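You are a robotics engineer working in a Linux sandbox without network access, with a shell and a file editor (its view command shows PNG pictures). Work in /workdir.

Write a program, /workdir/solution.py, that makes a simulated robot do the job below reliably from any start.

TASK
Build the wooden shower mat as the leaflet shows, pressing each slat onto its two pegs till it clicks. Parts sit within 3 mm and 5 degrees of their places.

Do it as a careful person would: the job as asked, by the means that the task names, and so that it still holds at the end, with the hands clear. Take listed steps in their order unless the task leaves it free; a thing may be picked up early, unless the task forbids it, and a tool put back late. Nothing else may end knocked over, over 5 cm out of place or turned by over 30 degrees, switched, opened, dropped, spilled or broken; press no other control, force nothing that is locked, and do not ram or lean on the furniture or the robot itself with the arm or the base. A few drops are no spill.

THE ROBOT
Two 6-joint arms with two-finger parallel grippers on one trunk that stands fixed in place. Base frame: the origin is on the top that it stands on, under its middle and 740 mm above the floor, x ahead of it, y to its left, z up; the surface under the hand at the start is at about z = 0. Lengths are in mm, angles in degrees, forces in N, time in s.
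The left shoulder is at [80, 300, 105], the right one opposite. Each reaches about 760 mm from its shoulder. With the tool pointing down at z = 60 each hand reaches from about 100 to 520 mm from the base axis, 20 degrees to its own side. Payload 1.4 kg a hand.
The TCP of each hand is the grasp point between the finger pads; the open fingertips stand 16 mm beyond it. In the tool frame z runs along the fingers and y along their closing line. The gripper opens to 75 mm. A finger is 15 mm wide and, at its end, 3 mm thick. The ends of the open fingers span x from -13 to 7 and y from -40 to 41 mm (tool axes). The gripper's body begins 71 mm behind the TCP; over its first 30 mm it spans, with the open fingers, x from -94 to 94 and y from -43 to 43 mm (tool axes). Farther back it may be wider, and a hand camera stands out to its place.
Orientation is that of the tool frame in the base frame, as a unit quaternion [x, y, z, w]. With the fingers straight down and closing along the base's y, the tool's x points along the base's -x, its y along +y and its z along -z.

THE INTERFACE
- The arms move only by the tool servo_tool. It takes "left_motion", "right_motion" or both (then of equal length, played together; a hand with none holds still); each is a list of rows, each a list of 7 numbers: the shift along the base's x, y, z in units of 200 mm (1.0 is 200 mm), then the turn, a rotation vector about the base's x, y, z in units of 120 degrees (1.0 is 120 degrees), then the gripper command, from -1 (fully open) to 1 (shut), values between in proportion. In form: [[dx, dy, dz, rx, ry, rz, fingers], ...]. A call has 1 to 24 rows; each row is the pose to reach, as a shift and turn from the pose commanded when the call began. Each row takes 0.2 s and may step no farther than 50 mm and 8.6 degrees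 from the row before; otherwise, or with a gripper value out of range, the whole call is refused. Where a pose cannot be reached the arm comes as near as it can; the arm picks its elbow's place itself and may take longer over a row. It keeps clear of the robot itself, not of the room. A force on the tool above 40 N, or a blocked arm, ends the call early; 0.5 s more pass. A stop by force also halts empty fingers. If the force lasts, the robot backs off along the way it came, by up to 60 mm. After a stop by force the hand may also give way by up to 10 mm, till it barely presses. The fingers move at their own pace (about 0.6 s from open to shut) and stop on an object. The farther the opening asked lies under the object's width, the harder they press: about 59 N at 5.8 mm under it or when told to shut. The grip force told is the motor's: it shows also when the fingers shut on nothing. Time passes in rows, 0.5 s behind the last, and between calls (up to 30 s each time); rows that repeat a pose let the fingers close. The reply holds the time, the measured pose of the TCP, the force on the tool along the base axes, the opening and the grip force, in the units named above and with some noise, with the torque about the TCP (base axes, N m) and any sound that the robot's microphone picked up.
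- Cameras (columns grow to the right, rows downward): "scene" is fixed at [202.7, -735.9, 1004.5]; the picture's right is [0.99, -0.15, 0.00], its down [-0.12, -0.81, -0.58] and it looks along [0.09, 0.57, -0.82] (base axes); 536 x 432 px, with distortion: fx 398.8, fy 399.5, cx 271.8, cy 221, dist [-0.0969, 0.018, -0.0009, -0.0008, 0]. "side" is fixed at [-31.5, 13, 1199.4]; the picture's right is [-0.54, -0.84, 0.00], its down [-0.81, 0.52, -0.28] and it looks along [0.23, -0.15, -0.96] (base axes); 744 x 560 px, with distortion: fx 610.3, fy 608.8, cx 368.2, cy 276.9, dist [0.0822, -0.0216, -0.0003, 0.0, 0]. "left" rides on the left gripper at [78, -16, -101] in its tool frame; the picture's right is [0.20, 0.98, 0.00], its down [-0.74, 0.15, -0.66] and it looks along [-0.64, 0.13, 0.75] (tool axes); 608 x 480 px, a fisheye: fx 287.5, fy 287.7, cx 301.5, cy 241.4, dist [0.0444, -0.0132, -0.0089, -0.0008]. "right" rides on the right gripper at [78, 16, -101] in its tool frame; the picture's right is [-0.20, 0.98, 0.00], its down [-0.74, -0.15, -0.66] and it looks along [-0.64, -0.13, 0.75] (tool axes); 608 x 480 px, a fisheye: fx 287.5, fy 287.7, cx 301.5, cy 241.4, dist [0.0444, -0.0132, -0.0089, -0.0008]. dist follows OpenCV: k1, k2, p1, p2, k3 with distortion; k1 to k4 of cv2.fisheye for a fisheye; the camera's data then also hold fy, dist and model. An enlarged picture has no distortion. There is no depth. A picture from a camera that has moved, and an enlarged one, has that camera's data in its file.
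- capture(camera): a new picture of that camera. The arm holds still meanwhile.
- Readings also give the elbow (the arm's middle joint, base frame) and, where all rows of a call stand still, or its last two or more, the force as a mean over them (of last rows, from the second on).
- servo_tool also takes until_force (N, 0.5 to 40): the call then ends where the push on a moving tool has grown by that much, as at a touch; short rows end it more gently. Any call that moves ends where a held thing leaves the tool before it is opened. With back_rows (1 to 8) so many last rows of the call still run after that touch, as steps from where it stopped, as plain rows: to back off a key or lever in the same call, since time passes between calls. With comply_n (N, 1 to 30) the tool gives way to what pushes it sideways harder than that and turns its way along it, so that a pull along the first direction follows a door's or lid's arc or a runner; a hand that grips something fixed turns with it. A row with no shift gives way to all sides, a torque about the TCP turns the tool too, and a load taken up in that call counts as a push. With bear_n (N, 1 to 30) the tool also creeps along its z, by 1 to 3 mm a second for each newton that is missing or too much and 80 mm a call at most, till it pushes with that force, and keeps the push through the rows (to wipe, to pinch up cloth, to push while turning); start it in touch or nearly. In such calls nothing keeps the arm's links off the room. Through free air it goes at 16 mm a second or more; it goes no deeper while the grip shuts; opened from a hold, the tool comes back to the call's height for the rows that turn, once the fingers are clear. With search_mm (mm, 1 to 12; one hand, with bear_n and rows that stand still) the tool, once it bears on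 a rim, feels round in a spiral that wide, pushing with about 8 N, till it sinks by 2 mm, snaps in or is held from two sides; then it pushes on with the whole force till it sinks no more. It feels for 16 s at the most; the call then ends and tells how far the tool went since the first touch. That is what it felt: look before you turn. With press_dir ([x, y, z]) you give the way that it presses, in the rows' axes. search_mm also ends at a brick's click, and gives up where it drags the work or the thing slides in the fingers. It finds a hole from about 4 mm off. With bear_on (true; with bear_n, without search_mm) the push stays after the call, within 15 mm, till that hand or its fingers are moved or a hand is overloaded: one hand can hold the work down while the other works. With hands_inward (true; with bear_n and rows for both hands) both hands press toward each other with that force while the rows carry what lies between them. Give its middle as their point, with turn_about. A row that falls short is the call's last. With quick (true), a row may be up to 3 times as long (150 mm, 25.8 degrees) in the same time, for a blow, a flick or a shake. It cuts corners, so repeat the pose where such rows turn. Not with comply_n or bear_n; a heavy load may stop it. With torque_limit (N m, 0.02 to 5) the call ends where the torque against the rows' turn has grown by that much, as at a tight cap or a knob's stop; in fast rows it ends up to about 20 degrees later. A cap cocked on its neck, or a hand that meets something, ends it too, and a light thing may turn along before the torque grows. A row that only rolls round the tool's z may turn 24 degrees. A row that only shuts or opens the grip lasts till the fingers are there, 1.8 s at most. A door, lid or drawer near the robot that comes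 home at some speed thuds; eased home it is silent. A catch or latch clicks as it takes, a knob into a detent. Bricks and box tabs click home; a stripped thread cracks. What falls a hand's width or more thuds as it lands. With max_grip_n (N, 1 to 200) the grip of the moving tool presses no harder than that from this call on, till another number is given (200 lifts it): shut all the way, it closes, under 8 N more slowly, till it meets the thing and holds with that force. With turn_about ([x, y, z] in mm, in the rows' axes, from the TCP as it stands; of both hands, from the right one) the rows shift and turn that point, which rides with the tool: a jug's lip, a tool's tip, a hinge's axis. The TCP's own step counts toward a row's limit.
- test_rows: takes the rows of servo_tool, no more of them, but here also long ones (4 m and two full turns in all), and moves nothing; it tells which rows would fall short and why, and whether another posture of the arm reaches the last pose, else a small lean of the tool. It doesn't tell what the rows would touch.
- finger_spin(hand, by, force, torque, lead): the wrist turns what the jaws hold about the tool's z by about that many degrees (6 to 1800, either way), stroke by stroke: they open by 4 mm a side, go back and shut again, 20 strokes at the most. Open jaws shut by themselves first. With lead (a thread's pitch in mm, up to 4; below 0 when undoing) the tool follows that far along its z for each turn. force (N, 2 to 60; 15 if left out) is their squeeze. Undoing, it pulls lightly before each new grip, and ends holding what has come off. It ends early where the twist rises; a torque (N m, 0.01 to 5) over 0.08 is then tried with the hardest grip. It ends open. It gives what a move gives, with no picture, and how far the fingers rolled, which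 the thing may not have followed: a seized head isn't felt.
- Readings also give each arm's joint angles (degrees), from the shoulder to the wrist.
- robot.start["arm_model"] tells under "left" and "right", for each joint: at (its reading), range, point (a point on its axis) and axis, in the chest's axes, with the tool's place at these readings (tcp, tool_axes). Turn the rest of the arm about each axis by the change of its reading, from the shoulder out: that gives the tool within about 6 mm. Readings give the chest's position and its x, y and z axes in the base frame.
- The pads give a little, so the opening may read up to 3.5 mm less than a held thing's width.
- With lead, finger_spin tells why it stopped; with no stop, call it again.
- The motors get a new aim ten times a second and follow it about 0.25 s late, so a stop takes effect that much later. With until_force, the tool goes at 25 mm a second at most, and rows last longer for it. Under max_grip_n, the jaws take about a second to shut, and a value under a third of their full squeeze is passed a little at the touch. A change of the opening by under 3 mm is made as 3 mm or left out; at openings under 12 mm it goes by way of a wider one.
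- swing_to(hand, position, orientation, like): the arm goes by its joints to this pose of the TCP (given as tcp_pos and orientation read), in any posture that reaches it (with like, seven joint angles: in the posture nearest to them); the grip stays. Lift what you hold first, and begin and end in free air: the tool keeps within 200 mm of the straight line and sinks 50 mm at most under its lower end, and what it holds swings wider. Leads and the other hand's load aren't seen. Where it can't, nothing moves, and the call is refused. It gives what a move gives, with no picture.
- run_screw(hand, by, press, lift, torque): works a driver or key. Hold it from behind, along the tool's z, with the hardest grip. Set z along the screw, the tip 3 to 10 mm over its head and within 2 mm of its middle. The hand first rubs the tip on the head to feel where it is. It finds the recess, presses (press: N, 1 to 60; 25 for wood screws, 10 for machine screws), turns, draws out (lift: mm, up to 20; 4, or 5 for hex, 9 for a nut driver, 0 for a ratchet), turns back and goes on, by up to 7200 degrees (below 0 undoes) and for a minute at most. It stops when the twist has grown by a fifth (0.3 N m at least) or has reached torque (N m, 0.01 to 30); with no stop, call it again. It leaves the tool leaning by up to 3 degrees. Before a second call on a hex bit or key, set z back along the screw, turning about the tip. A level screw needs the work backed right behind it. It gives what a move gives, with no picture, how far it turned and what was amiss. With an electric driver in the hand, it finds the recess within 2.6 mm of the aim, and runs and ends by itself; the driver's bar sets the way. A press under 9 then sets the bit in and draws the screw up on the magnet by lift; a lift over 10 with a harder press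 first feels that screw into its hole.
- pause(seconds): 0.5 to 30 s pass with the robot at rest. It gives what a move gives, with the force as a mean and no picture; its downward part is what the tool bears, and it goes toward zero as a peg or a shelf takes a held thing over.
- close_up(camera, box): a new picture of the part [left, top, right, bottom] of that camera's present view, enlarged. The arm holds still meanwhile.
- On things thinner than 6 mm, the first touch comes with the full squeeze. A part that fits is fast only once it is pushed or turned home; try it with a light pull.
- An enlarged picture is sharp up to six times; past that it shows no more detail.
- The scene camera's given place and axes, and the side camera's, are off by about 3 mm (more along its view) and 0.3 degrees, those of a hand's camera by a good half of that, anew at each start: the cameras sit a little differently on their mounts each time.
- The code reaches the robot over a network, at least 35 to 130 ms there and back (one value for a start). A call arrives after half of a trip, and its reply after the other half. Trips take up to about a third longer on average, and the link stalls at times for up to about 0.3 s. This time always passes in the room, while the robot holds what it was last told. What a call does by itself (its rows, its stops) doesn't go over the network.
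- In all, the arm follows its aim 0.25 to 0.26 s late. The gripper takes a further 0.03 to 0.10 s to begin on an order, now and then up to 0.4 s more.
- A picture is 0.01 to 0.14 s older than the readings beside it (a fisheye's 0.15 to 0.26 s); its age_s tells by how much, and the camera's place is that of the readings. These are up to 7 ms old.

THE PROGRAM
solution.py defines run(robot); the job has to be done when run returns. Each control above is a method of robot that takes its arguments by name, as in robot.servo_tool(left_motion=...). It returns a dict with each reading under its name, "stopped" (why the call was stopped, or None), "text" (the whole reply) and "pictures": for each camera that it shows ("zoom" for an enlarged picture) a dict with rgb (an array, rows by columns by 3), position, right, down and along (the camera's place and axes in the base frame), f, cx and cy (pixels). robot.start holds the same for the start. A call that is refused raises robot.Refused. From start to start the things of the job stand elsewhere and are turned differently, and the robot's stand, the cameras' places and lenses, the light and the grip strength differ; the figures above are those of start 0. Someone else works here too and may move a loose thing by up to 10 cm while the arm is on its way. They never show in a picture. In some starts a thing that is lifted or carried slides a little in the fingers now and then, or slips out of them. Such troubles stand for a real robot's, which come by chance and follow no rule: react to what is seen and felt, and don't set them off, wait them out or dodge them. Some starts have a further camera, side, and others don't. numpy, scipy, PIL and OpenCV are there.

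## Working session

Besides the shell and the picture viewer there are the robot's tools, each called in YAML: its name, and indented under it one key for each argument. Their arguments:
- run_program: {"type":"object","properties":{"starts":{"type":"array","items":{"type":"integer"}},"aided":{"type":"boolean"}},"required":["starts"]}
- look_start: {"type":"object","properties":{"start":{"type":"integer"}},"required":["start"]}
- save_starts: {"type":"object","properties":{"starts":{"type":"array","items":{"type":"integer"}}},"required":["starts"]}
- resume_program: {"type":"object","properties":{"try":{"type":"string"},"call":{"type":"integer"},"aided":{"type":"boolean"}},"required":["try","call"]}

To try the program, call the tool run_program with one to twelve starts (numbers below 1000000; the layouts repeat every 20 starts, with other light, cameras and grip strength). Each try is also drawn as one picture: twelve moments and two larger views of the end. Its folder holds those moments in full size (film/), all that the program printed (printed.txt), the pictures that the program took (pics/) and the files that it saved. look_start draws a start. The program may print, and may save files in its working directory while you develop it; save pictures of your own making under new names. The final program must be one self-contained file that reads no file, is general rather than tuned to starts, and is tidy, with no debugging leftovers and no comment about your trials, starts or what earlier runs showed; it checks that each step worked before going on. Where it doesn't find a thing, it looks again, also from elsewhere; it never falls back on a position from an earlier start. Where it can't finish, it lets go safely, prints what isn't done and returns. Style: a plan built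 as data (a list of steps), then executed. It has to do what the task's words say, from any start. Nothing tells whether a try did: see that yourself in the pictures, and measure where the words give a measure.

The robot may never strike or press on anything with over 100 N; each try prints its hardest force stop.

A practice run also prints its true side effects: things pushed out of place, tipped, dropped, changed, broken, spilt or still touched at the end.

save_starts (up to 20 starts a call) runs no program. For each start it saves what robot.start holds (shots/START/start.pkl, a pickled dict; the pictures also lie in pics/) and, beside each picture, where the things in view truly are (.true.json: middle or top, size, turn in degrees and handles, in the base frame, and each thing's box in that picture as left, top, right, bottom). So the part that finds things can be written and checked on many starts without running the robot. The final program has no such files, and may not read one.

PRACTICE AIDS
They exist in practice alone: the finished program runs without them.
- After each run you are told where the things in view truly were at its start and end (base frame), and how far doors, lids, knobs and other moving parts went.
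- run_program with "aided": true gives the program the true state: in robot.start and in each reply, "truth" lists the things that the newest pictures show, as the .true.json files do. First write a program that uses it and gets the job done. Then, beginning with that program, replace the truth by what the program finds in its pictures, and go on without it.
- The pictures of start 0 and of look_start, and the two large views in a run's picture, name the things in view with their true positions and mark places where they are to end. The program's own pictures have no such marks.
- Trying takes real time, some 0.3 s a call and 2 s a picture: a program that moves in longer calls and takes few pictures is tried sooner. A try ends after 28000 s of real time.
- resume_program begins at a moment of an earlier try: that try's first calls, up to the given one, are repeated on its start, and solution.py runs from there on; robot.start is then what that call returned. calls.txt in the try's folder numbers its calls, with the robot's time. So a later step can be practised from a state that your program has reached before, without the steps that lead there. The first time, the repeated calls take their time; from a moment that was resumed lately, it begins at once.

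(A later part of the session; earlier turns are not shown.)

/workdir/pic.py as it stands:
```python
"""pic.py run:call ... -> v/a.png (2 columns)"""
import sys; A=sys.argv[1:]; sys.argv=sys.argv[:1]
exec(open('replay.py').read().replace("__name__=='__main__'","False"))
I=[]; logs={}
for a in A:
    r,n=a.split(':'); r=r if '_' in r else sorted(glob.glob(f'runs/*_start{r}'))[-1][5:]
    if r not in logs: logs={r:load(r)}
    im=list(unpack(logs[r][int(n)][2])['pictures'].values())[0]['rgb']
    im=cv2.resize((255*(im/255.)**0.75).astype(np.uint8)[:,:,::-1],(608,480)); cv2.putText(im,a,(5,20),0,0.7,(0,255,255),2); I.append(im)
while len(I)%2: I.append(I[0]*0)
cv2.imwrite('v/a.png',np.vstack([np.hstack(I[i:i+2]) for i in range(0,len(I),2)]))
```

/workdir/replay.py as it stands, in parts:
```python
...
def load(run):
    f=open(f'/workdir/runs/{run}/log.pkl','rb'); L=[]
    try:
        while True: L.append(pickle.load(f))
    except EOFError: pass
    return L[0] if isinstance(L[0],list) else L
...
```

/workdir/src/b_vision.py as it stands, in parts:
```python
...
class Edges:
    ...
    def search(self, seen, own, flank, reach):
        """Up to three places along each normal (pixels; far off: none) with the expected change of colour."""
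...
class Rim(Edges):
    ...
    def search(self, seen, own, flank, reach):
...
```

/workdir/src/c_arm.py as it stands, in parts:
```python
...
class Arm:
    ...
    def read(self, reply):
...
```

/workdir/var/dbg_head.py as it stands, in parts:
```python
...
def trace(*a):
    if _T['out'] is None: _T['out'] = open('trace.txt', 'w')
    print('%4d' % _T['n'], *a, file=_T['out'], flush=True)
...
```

```bash
cd /workdir && grep -n "^ 218" runs/022_start300/trace.txt | cut -c200-600; grep -l "pop" runs/*/trace.txt; grep -h -o "heard: [a-z ,]*" runs/*/trace.txt | sort | uniq -c; grep -n "^ \(18[4-9]\|19[0-9]\|20[0-4]\)" runs/022_start300/trace.txt | grep -v " step " | cut -c1-200; python pic.py 022_start300:200 022_start300:209 022_start300:211 022_start300:357 2>&1 | tail -1; python - <<'EOF'
import sys; sys.argv=sys.argv[:1]
exec(open('replay.py').read().replace("__name__=='__main__'","False"))
L=load('022_start300')
for n in (216,217,218):
    print(n,np.round(np.array(L[n][1]['right_motion'])*[200,200,200,120,120,120,1],2)); print('\n'.join(l for l in L[n][2]['text'].split('\n') if not l.startswith(('left','chest'))))
EOF
```

```text
he stop); the commanded pose is now the measured one ['heard: pop', 'stops so far: 1, the hardest at 43 N', 'stopped in row 1 (right hand): the force on the tool passed its limit at 43 N (the readings are from after the stop); the commanded pose is now the measured one']

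runs/013_start32/trace.txt
runs/022_start300/trace.txt
      2 heard: pop
    486 heard: snap
343: 184   send right 24 cmd-q [-0.5  2.1 -1.8  2.  -1.2 -2.3] F [-14.8, 8.2, -4.8] gap 46.5  
344: 185   send right 6 cmd-q [-0.4  0.8  0.8  3.2 -0.7 -1.2] F [-3.8, 3.4, -1.4] gap 46.5  
345: 186   look right c186 443 0.77 [ 1.3  4.6 -0.2  1.5 -1.2  0.1] spread [0.5 0.2 0.5 0.1 0.3 0.1] 
346: 186   loose b 212,-486,18 y174 t33 e123 | b 429,-375,18 y75 t0 e77 | b 451,166,20 y180 t0 e78 | b 290,243,18 y179 t1 e134 | o 520,-509,11 y30 t18 e168 | o 497,273,20 y3 t0 e152 | o 248,352,16 y49
347: 186 grasp right (-13, 22) 58 9.4 [ 520.1 -509.1   10.9] tilt 18 middle [0.4 0.1 0.3]
348: 187   send right 5 cmd-q [-0.1 -0.1  1.2  0.8 -0.2  0.3] F [-6.7, 3.6, -3.1] gap 58.5  
349: 188   send right 6 cmd-q [ 0.2 -2.7  1.6  0.7  1.1 -0.7] F [14.3, -9.1, 2.4] gap 58.5  
350: 189   look right c189 543 0.86 [-0.  -3.1 -0.5  0.3  0.1 -0. ] spread [0.4 0.2 0.3 0.1 0.2 0.1] 
351: 189   track 179 0.97 [ 0.4  0.2 -0.3  0.6  0.   0. ] spread [0.4 0.2 0.5 1.3 0.4 0.2]
352: 190   send right 11 cmd-q [ 0.3 -0.8 -0.3 -0.6 -0.9  0.1] F [11.9, -7.9, 2.4] gap 58.5  
354: 191   send right 5 cmd-q [ 0.2 -2.6  1.4 -1.6  0.9  0. ] F [15.3, -8.4, 2.2] gap 58.5  
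356: 192   send right 3 cmd-q [ 0.1 -0.3 -0.7  0.6 -1.1  0.2] F [-8.3, 5.2, -3.7] gap 58.5  
358: 193   look right c193 376 0.8 [ 1.9 -0.8  1.5 -0.2  0.2 -0.1] spread [0.3 0.2 0.3 0.1 0.2 0.1] 
359: 193   track 175 0.94 [-0.2 -0.1  0.4  0.3  0.3 -0.1] spread [0.4 0.2 0.4 1.1 0.3 0.2]
360: 193 at 20.0 [ 2.3 -1.9 -0.2  0.4 -0.7  0.3]
361: 194   send right 7 cmd-q [ 0.2 -2.4  0.9 -1.4 -0.7  0.7] F [14.4, -9.7, 1.5] gap 58.5  
363: 195   send right 3 cmd-q [ 0.2 -0.6 -0.5  0.3  0.9 -0.9] F [-4.2, 3.4, -3.6] gap 58.5  
365: 196   send right 4 cmd-q [ 0.2 -2.4  0.   0.   0.2 -0.1] F [8.4, -5.3, -0.1] gap 58.5  
367: 197   look right c197 344 0.93 [ 0.2  0.3 -1.9  0.2  0.3  0. ] spread [0.3 0.2 0.2 0.1 0.2 0.1] 
368: 197   track 165 0.91 [-0.4 -0.2  0.3  0.1  0.5  0. ] spread [0.4 0.2 0.3 0.9 0.2 0.2]
369: 197 at 0 [ 0.4 -0.1 -1.1  0.7 -1.7  0.6]
370: 198   send right 5 cmd-q [ 0.1 -0.7 -0.2  0.2 -0.1 -0.1] F [2.0, -1.2, -0.8] gap 41.4  
371: 199   send right 7 cmd-q [ 0.2 -0.2 -1.7  1.4  0.1 -0. ] F [-7.0, 4.9, -3.8] gap 41.4  
373: 200   look right c200 342 0.91 [ 1.  -2.   2.4 -0.2 -0.1  0.2] spread [0.4 0.4 0.4 0.1 0.2 0.1] 
374: 200   held 133 1.0 [ -0.1   0.4   0.3 -12.2  -0.1   6.1] still 0.45
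375: 201   send right 24 cmd-q [ 0.4 -1.4  0.6 -1.3  1.3  1. ] F [5.9, 5.7, 1.5] gap 41.4  
376: 202   look right c202 1260 0.96 [-1.9 -1.4 -1.7 -1.2  0.3  0.4] spread [0.1 0.1 0.1 0.  0.1 0. ] 
377: 202   held 117 0.9 [ 0.4 -1.3  0.2  0.  -0.1  0.4] still 0.9
378: 203   send right 8 cmd-q [-0.7  1.4  0.3 -1.  -0.1 -0.4] F [-1.8, 1.1, 3.5] gap 41.4  
380: 204   send right 3 cmd-q [ 0.1 -0.5 -0.4  0.1  1.4 -0.1] F [-0.5, 0.1, -0.8] gap 41.4  
216 [[-2.6 -0.7 -3.  -0.1  0.8 -0.1  1. ]
 [-5.3 -1.4 -5.9 -0.2  1.5 -0.2  1. ]
 [-5.3 -1.4 -5.9 -0.2  1.5 -0.2  1. ]]
clock: 399.8
right_tcp_pos: [273.3, -109.6, 39.1]
right_orientation: [-0.019, 0.973, -0.101, 0.206]
right_ft_force: [1.4, 0.2, 21.8]
right_ft_torque: [0.78, -0.13, 0.31]
right_finger_gap: 41.1
right_grasp_force: 57.9
right_joint angles: [50.4, 5.9, 0.0, 118.6, 48.4, 115.6, 46.5]
right_elbow: [90.0, -263.9, 368.0]
right joints allow a turn about the tool's z of: [70.0, -180.0]
heard: snap
217 [[  7.4   1.9   8.3   0.2  -2.1   0.3   1. ]
 [ 14.5   3.5  16.9   0.5  -4.3   0.6   1. ]
 [ 21.5   4.9  25.8   0.7  -6.4   0.8   1. ]
 [ 28.2   6.1  35.1   0.9  -8.5   0.9   1. ]
 [ 34.6   7.   44.7   1.1 -10.6   1.1   1. ]
 [ 34.6   7.   44.7   1.1 -10.6   1.1   1. ]]
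clock: 401.6
right_tcp_pos: [275.3, -110.7, 41.7]
right_orientation: [-0.019, 0.972, -0.103, 0.211]
right_ft_force: [-0.7, -1.6, -3.2]
right_ft_torque: [0.63, -0.2, 0.08]
right_finger_gap: 41.1
right_grasp_force: 58.0
right_joint angles: [50.4, 5.6, 0.0, 118.3, 48.7, 116.2, 46.4]
right_elbow: [88.8, -265.1, 368.0]
right joints allow a turn about the tool's z of: [70.0, -180.0]
218 [[ 0.1  0.7 -0.7  0.2  0.1  0.1 -0.2]
 [ 0.1  0.7 -0.7  0.2  0.1  0.1 -0.2]
 [ 0.1  0.7 -0.7  0.2  0.1  0.1 -0.2]
 [ 0.1  0.7 -0.7  0.2  0.1  0.1 -0.2]
 [ 0.1  0.7 -0.7  0.2  0.1  0.1 -0.2]]
clock: 402.5
right_tcp_pos: [276.0, -110.7, 46.9]
right_orientation: [-0.022, 0.972, -0.097, 0.213]
right_ft_force: [-0.4, -4.2, 1.2]
right_ft_torque: [-0.08, 0.07, 0.07]
right_finger_gap: 42.3
right_grasp_force: 0.1
right_joint angles: [50.1, 4.5, 0.0, 118.2, 48.8, 115.8, 45.5]
right_elbow: [86.2, -268.9, 368.0]
right joints allow a turn about the tool's z of: [70.0, -170.0]
heard: pop
stops so far: 1, the hardest at 43 N
stopped in row 1 (right hand): the force on the tool passed its limit at 43 N (the readings are from after the stop); the commanded pose is now the measured one
```

```bash
cd /workdir; n=$(grep -n "pop" runs/013_start32/trace.txt | head -1 | cut -d: -f1); sed -n "$((n-9)),$((n+6))p" runs/013_start32/trace.txt | cut -c1-230; cat > t33.py <<'EOF'
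import glob,re,numpy as np
rows=[]
for f in sorted(glob.glob('runs/01[3-9]*/trace.txt')+glob.glob('runs/02*/trace.txt')):
    L=open(f).read().split('\n')
    for i,l in enumerate(L):
        if ' grasp ' in l:
            gap=None
            for m in L[i+1:i+70]:
                if 'SETBACK' in m or ' grasp ' in m: break
                g=re.search(r'gap (\d+\.\d)',m)
                if g: gap=float(g[1])
                if ' held ' in m:
                    v=[float(x) for x in re.search(r'\[(.*?)\]',m)[1].split()]
                    rows.append((f.split('/')[1],l.split()[0],gap,v[3],v[5],l[11:90])); break
g=np.array([r[2] for r in rows]); print(len(rows),np.percentile(g,[0,5,25,50,75,95,99,100]))
for r in rows:
    if r[2]>39.9 or abs(r[3])>3.5: print(r)
EOF
python t33.py
```

```text
 326   send left 4 cmd-q [ 0.   0.9 -0.2  0.2 -0.2  0.2] F [-6.0, 2.5, -0.4] gap 39.4  
 326     step [0.  0.3 0.  0.  0.  0. ] short [ 0.  -0.2 -0.   0.  -0.   0. ] miss [ 0.7  0.6 -1.1 -0.6  1.7  0.1] sag [ 0.  -0.6 -0.2  0.1 -0.1  0.2] play [0.5 1.6 1.2 1.5 1.1 0.9]
 327   send left 3 cmd-q [ 0.1 -0.5 -0.  -0.1 -1.   0.1] F [-0.2, -0.9, -1.4] gap 39.4  
 327     step [ 0.   0.   0.   0.  -0.2  0. ] short [ 0.   0.   0.  -0.   0.3 -0. ] miss [ 0.4 -0.1 -0.2 -1.   1.9  0.2] sag [ 0.  -0.6 -0.2  0.1 -0.   0.2] play [0.5 1.6 1.2 1.5 1.  0.9]
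 328   send left 3 cmd-q [ 0.5 -0.5 -0.3  0.2  1.2  0.8] F [0.0, 2.2, -1.5] gap 39.4  
 328     step [0.7 0.  0.  0.  1.7 0.3] short [ 0.   0.  -0.   0.   0.2 -0.3] miss [ 0.2 -0.7 -0.5  0.2  1.2  0.2] sag [ 0.  -0.6 -0.2  0.1  0.   0.1] play [0.5 1.6 1.2 1.5 1.1 0.9]
 329   look left c329 443 0.74 [-1.   1.1 -0.6  0.2  0.6  0.1] spread [0.1 0.2 0.2 0.1 0.2 0.1] 
 329   held 102 0.96 [-0.2 -0.1 -0.3  0.  -0.1  0.2] still 0.96
 329 steer 14 [-0.9  0.4 -0.8  0.4  1.7  0.2]
 330   send left 9 cmd-q [ 0.1  2.2 -0.2  0.6  0.1  0.5] F [-9.0, 5.0, 3.0] gap 39.4  ['heard: pop']
 331   look left c331 385 0.76 [ 0.1 -1.1  0.4  0.2 -0.5  0.1] spread [0.1 0.2 0.2 0.1 0.1 0.1] 
 331   held 112 0.97 [-0.3  0.2 -0.3  0.  -0.8 -0. ] still 0.97
 331 on pegs [-0.1  0.3  2.4 -0.8 -0.9 -0.1] pop
 332   send left 4 cmd-q [ 0.1  1.9  2.6 -1.6  0.7  0.3] F [8.7, -3.7, 13.2] gap 39.2  ['heard: snap']
 332 pressed 16 16 popsnap
 333   send left 4 cmd-q [ 0.2 -1.   0.6 -0.6  0.1  0.3] F [0.3, 0.2, -0.4] gap 39.2  
508 [ 0.    39.    39.2   39.3   39.4   39.5   41.023 41.4  ]
('013_start20', '156', 41.1, -0.3, 1.0, 'right (26, -23) 58 9.9 [ 517.9 -508.4   12.8] middle [ 0.  -0.2]')
('014_start51', '256', 41.1, 9.4, -2.8, 'left (0, 15) 52 5.1 [230.9 541.3  14.9] middle [-2.9 -3.4 -3.6]')
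('015_start59', '206', 39.4, -5.1, 1.8, 'right (0, 29) 58 10.1 [458.5 -61.9  32.1] middle [ 0.1  0.1 -0.1  0.5 -0.5]')
('015_start75', '24', 39.5, -5.6, 2.3, 'left (0, 22) 52 10.0 [528.7 534.2  20.3] middle []')
('018_start200', '184', 41.1, -10.9, 4.4, 'right (-13, 22) 58 10.2 [ 521.3 -505.7   10.8] middle [-0.9 -0.9 -1. ]')
('022_start300', '186', 41.4, -12.2, 6.1, 'right (-13, 22) 58 9.4 [ 520.1 -509.1   10.9] tilt 18 middle [0.4 0.1 0.3]')
('022_start307', '391', 41.4, 0.1, 0.7, 'right (0, -8) 58 2.1 [ 215.9 -471.4   22.6] tilt 14 middle [-0.4 -0.4 -0.1 -0.2')
('022_start320', '196', 41.3, -12.0, 4.9, 'right (-13, 22) 58 10.3 [ 523.1 -512.1   10.2] tilt 20 middle [1.  1.2 1.2]')
('022_start337', '277', 40.0, 0.1, 0.3, 'left (0, 8) 58 4.6 [242.9 446.6  13.7] tilt 24 middle [-0.4 -0.3  0. ]')
```

```bash
cd /workdir && grep -n "^ \(31[5-9]\|32[0-5]\|33[3-9]\|340\)" runs/013_start32/trace.txt | grep -v " step " | cut -c1-170 | head -40; python pic.py 013_start32:329 013_start32:331 022_start300:211 022_start300:357 2>&1 | tail -1; python - <<'EOF'
import cv2,numpy as np
a=cv2.imread('/workdir/v/a.png'); f=cv2.imread('/workdir/runs/013_start32/film.png')[640:900,60:580]
f=cv2.resize(f,(1216,608),interpolation=cv2.INTER_CUBIC)
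cv2.imwrite('/workdir/v/a.png',np.vstack([a,f]))
EOF
```

```text
585: 315   send left 8 cmd-q [-0.  -0.5  1.5 -1.7  0.9  1. ] F [4.1, -1.2, 2.5] gap 58.3  
587: 316   send left 4 cmd-q [ 0.   0.8 -0.2  0.1  0.1  0.1] F [-6.4, 1.2, -0.1] gap 58.3  
589: 317   look left c317 365 0.88 [ 0.5  0.5  0.4 -0.4 -0.1  0.1] spread [0.2 0.1 0.1 0.1 0.2 0.1] 
590: 317   track 160 1.0 [-0.   0.1 -0.1  0.5  0.1  0. ] spread [0.3 0.2 0.6 1.6 0.6 0.1]
591: 317 at 0 [-1.1 -0.2 -1.1  0.5  0.4  0. ]
592: 318   send left 5 cmd-q [ 0.1 -0.5 -0.3  0.1  0.1  0.3] F [-2.3, 0.5, 0.3] gap 39.4  
593: 319   send left 7 cmd-q [ 0.1 -2.1 -1.6  1.5 -0.   0.1] F [-1.1, -0.3, -6.8] gap 39.4  
595: 320   look left c320 389 0.87 [-0.   0.4  0.3 -0.1  0.7 -0.4] spread [0.3 0.2 0.2 0.1 0.2 0.1] 
596: 320   held 101 1.0 [-0.2  0.1 -0.4 -0.2 -0.7  0.1] still 1.0
597: 321   send left 7 cmd-q [ 0.6  1.2 -1.6  1.8  1.3  1.5] F [-11.2, 4.7, -4.3] gap 39.4  
598: 322   look left c322 690 0.89 [ 1.2  1.4  2.  -0.4  0.  -0.2] spread [0.2 0.2 0.2 0.1 0.2 0.1] 
599: 322   held 88 0.98 [ 0.1 -0.1 -0.3 -0.1  0.1 -0.1] still 0.98
600: 323   send left 8 cmd-q [ 0.1 -0.7  0.8 -1.2 -1.1  1.2] F [6.3, -2.2, 2.0] gap 39.4  
602: 324   send left 3 cmd-q [ 0.1 -0.6 -1.2  0.1 -1.2  0.1] F [-6.1, 1.6, -4.8] gap 39.4  
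604: 325   send left 6 cmd-q [ 0.   1.3 -0.3  0.2 -1.3  0.2] F [-5.4, 1.6, 0.0] gap 39.4  
621: 333   send left 4 cmd-q [ 0.2 -1.   0.6 -0.6  0.1  0.3] F [0.3, 0.2, -0.4] gap 39.2  
622: 334   send left 5 cmd-q [ 0.1 -0.7  0.  -0.   0.1  0.2] F [-2.1, 0.6, -2.6] gap 46.2  
623: 335   send left 6 cmd-q [ 0.1 -1.9 -0.2  1.3 -0.9  0.1] F [6.0, -3.0, -1.8] gap 46.2  
625: 336   send left 5 cmd-q [ 0.1 -0.5 -1.2  1.3  0.   0.1] F [-4.3, 2.4, -4.2] gap 46.2  
627: 337   look left c337 693 0.89 [ 0.6 -1.9 -0.6  0.2 -0.5  0. ] spread [0.2 0.2 0.2 0.1 0.1 0.1] 
628: 337 inspect 134 0.95 [-0.1  0.1  1.6  0.4 -0.2 -0.1] brown
629: 337 DONE Step(colour='brown', quarter=0, across=126)
630: 338   send left 17 cmd-q [-0.5  0.7 -0.2  0.6 -1.3 -1. ] F [-10.2, -7.9, -3.2] gap 46.2  
631: 339   look left c339 225 0.91 [-0.2  1.5 -0.1  0.1  0.1  0.2] spread [0.6 0.2 0.7 0.1 0.3 0.1] 
632: 339   loose b 288,-422,21 y94 t10 e92 | b 432,-298,18 y1 t2 e140 | b 391,446,15 y180 t27 e167 | c 135,342,13 y90 t20 e57
633: 339 grasp left (0, 8) 52 2.7 [391.5 446.4  14.6] middle [ 0.8  1.1 -0.3  0.9  1. ]
634: 340   send left 5 cmd-q [-0.2 -0.3 -0.3  0.2  0.2  0.3] F [-2.7, -2.2, -2.5] gap 52.1  
```

View /workdir/v/a.png

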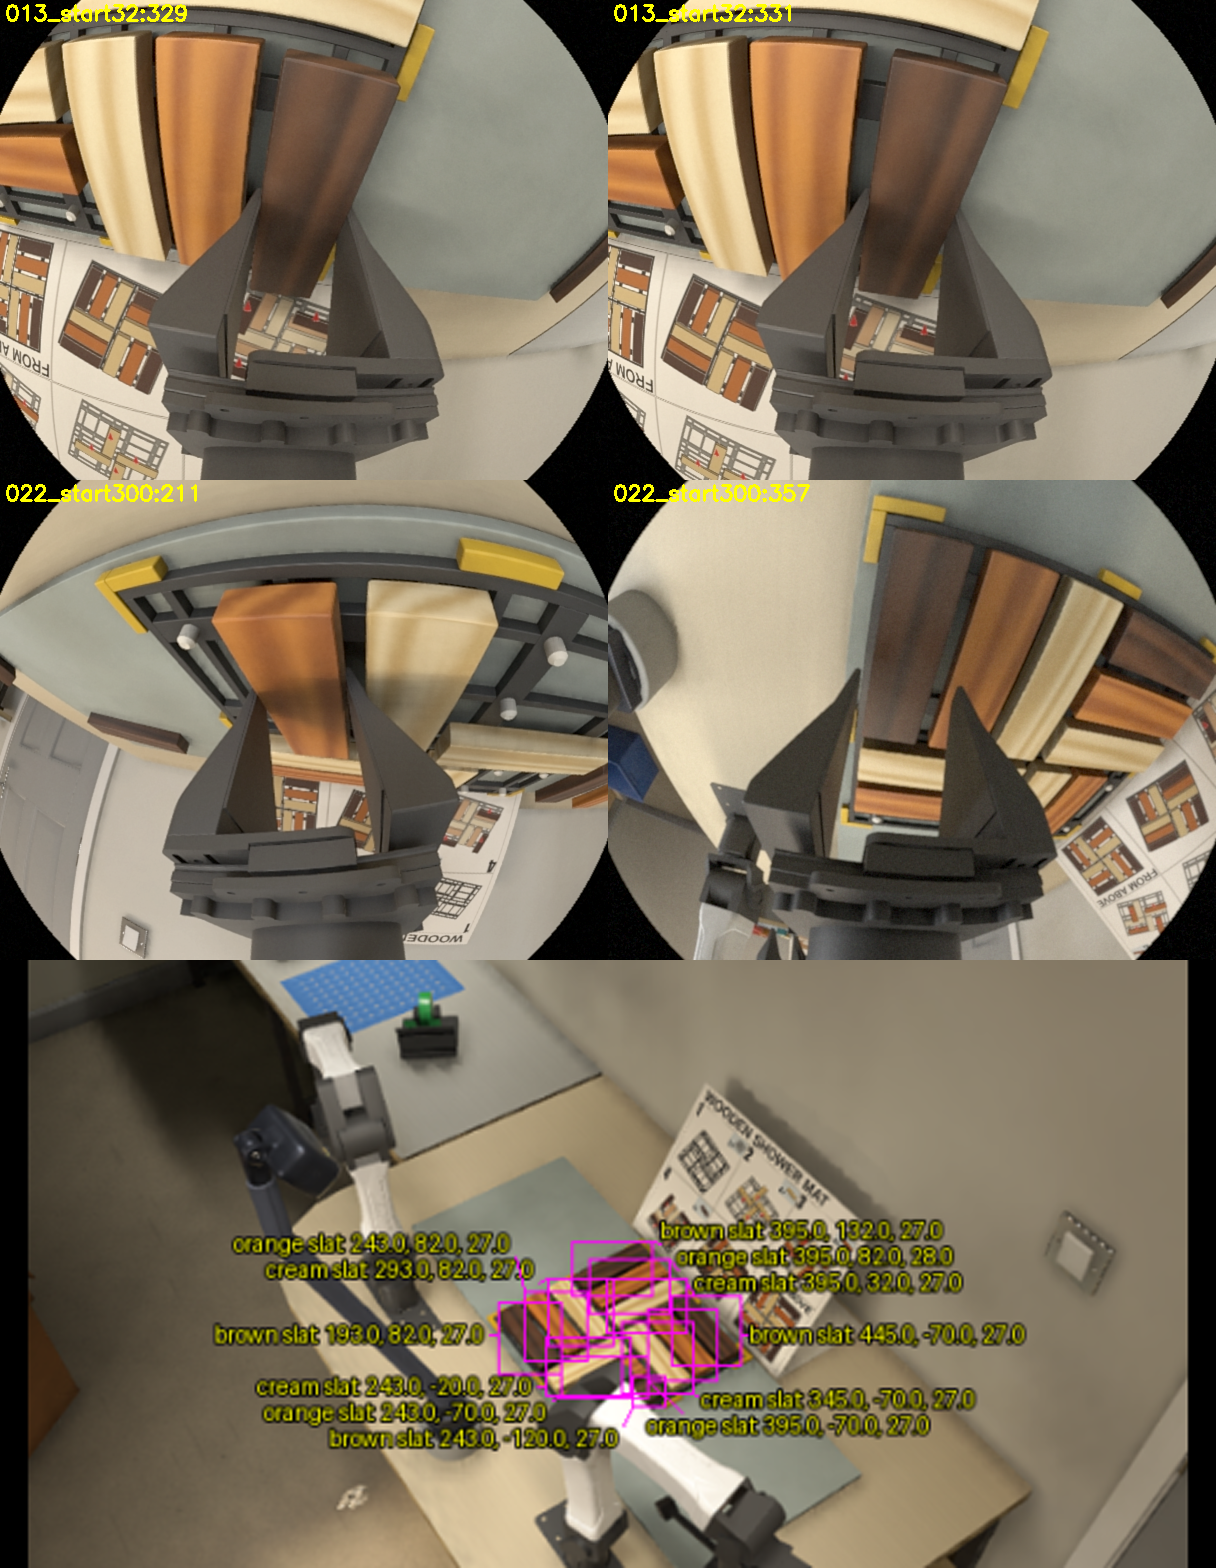

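```bash
cd /workdir && ls && wc -l src/*
```

```text
__pycache__
b24.sh
build.sh
dev.py
e.py
e1.py
e2.py
e3.py
e4.py
e5.py
e6.py
fr.py
fr2.py
geo.py
held_012_start0.pkl
held_012_start9.pkl
kin.py
mont.py
old
pic.py
pics
pp.py
replay.py
resume.json
runs
shots
solution.py
src
start0
sub.py
summ.py
t1.py
t10.py
t11.py
t12.py
t13.py
t14.py
t15.py
t16.py
t17.py
t18.py
t19.py
t2.py
t20.py
t21.py
t22.py
t23.py
t24.py
t25.py
t26.py
t27.py
t28.py
t29.py
t3.py
t30.py
t31.py
t32.py
t33.py
t4.py
t5.py
t6.py
t7.py
t8.py
t9.py
tr.sh
unused.py
v
var
  142 src/a_geom.py
  532 src/b_vision.py
  235 src/c_arm.py
  133 src/d_bench.py
   18 src/dbg_drop.py
   14 src/dbg_head.py
   19 src/dbg_resume.py
   27 src/dbg_tail.py
  107 src/e_plan.py
   21 src/exp4.py
   12 src/exp5.py
    9 src/exp_common.py
  483 src/f_work.py
 1752 total
```

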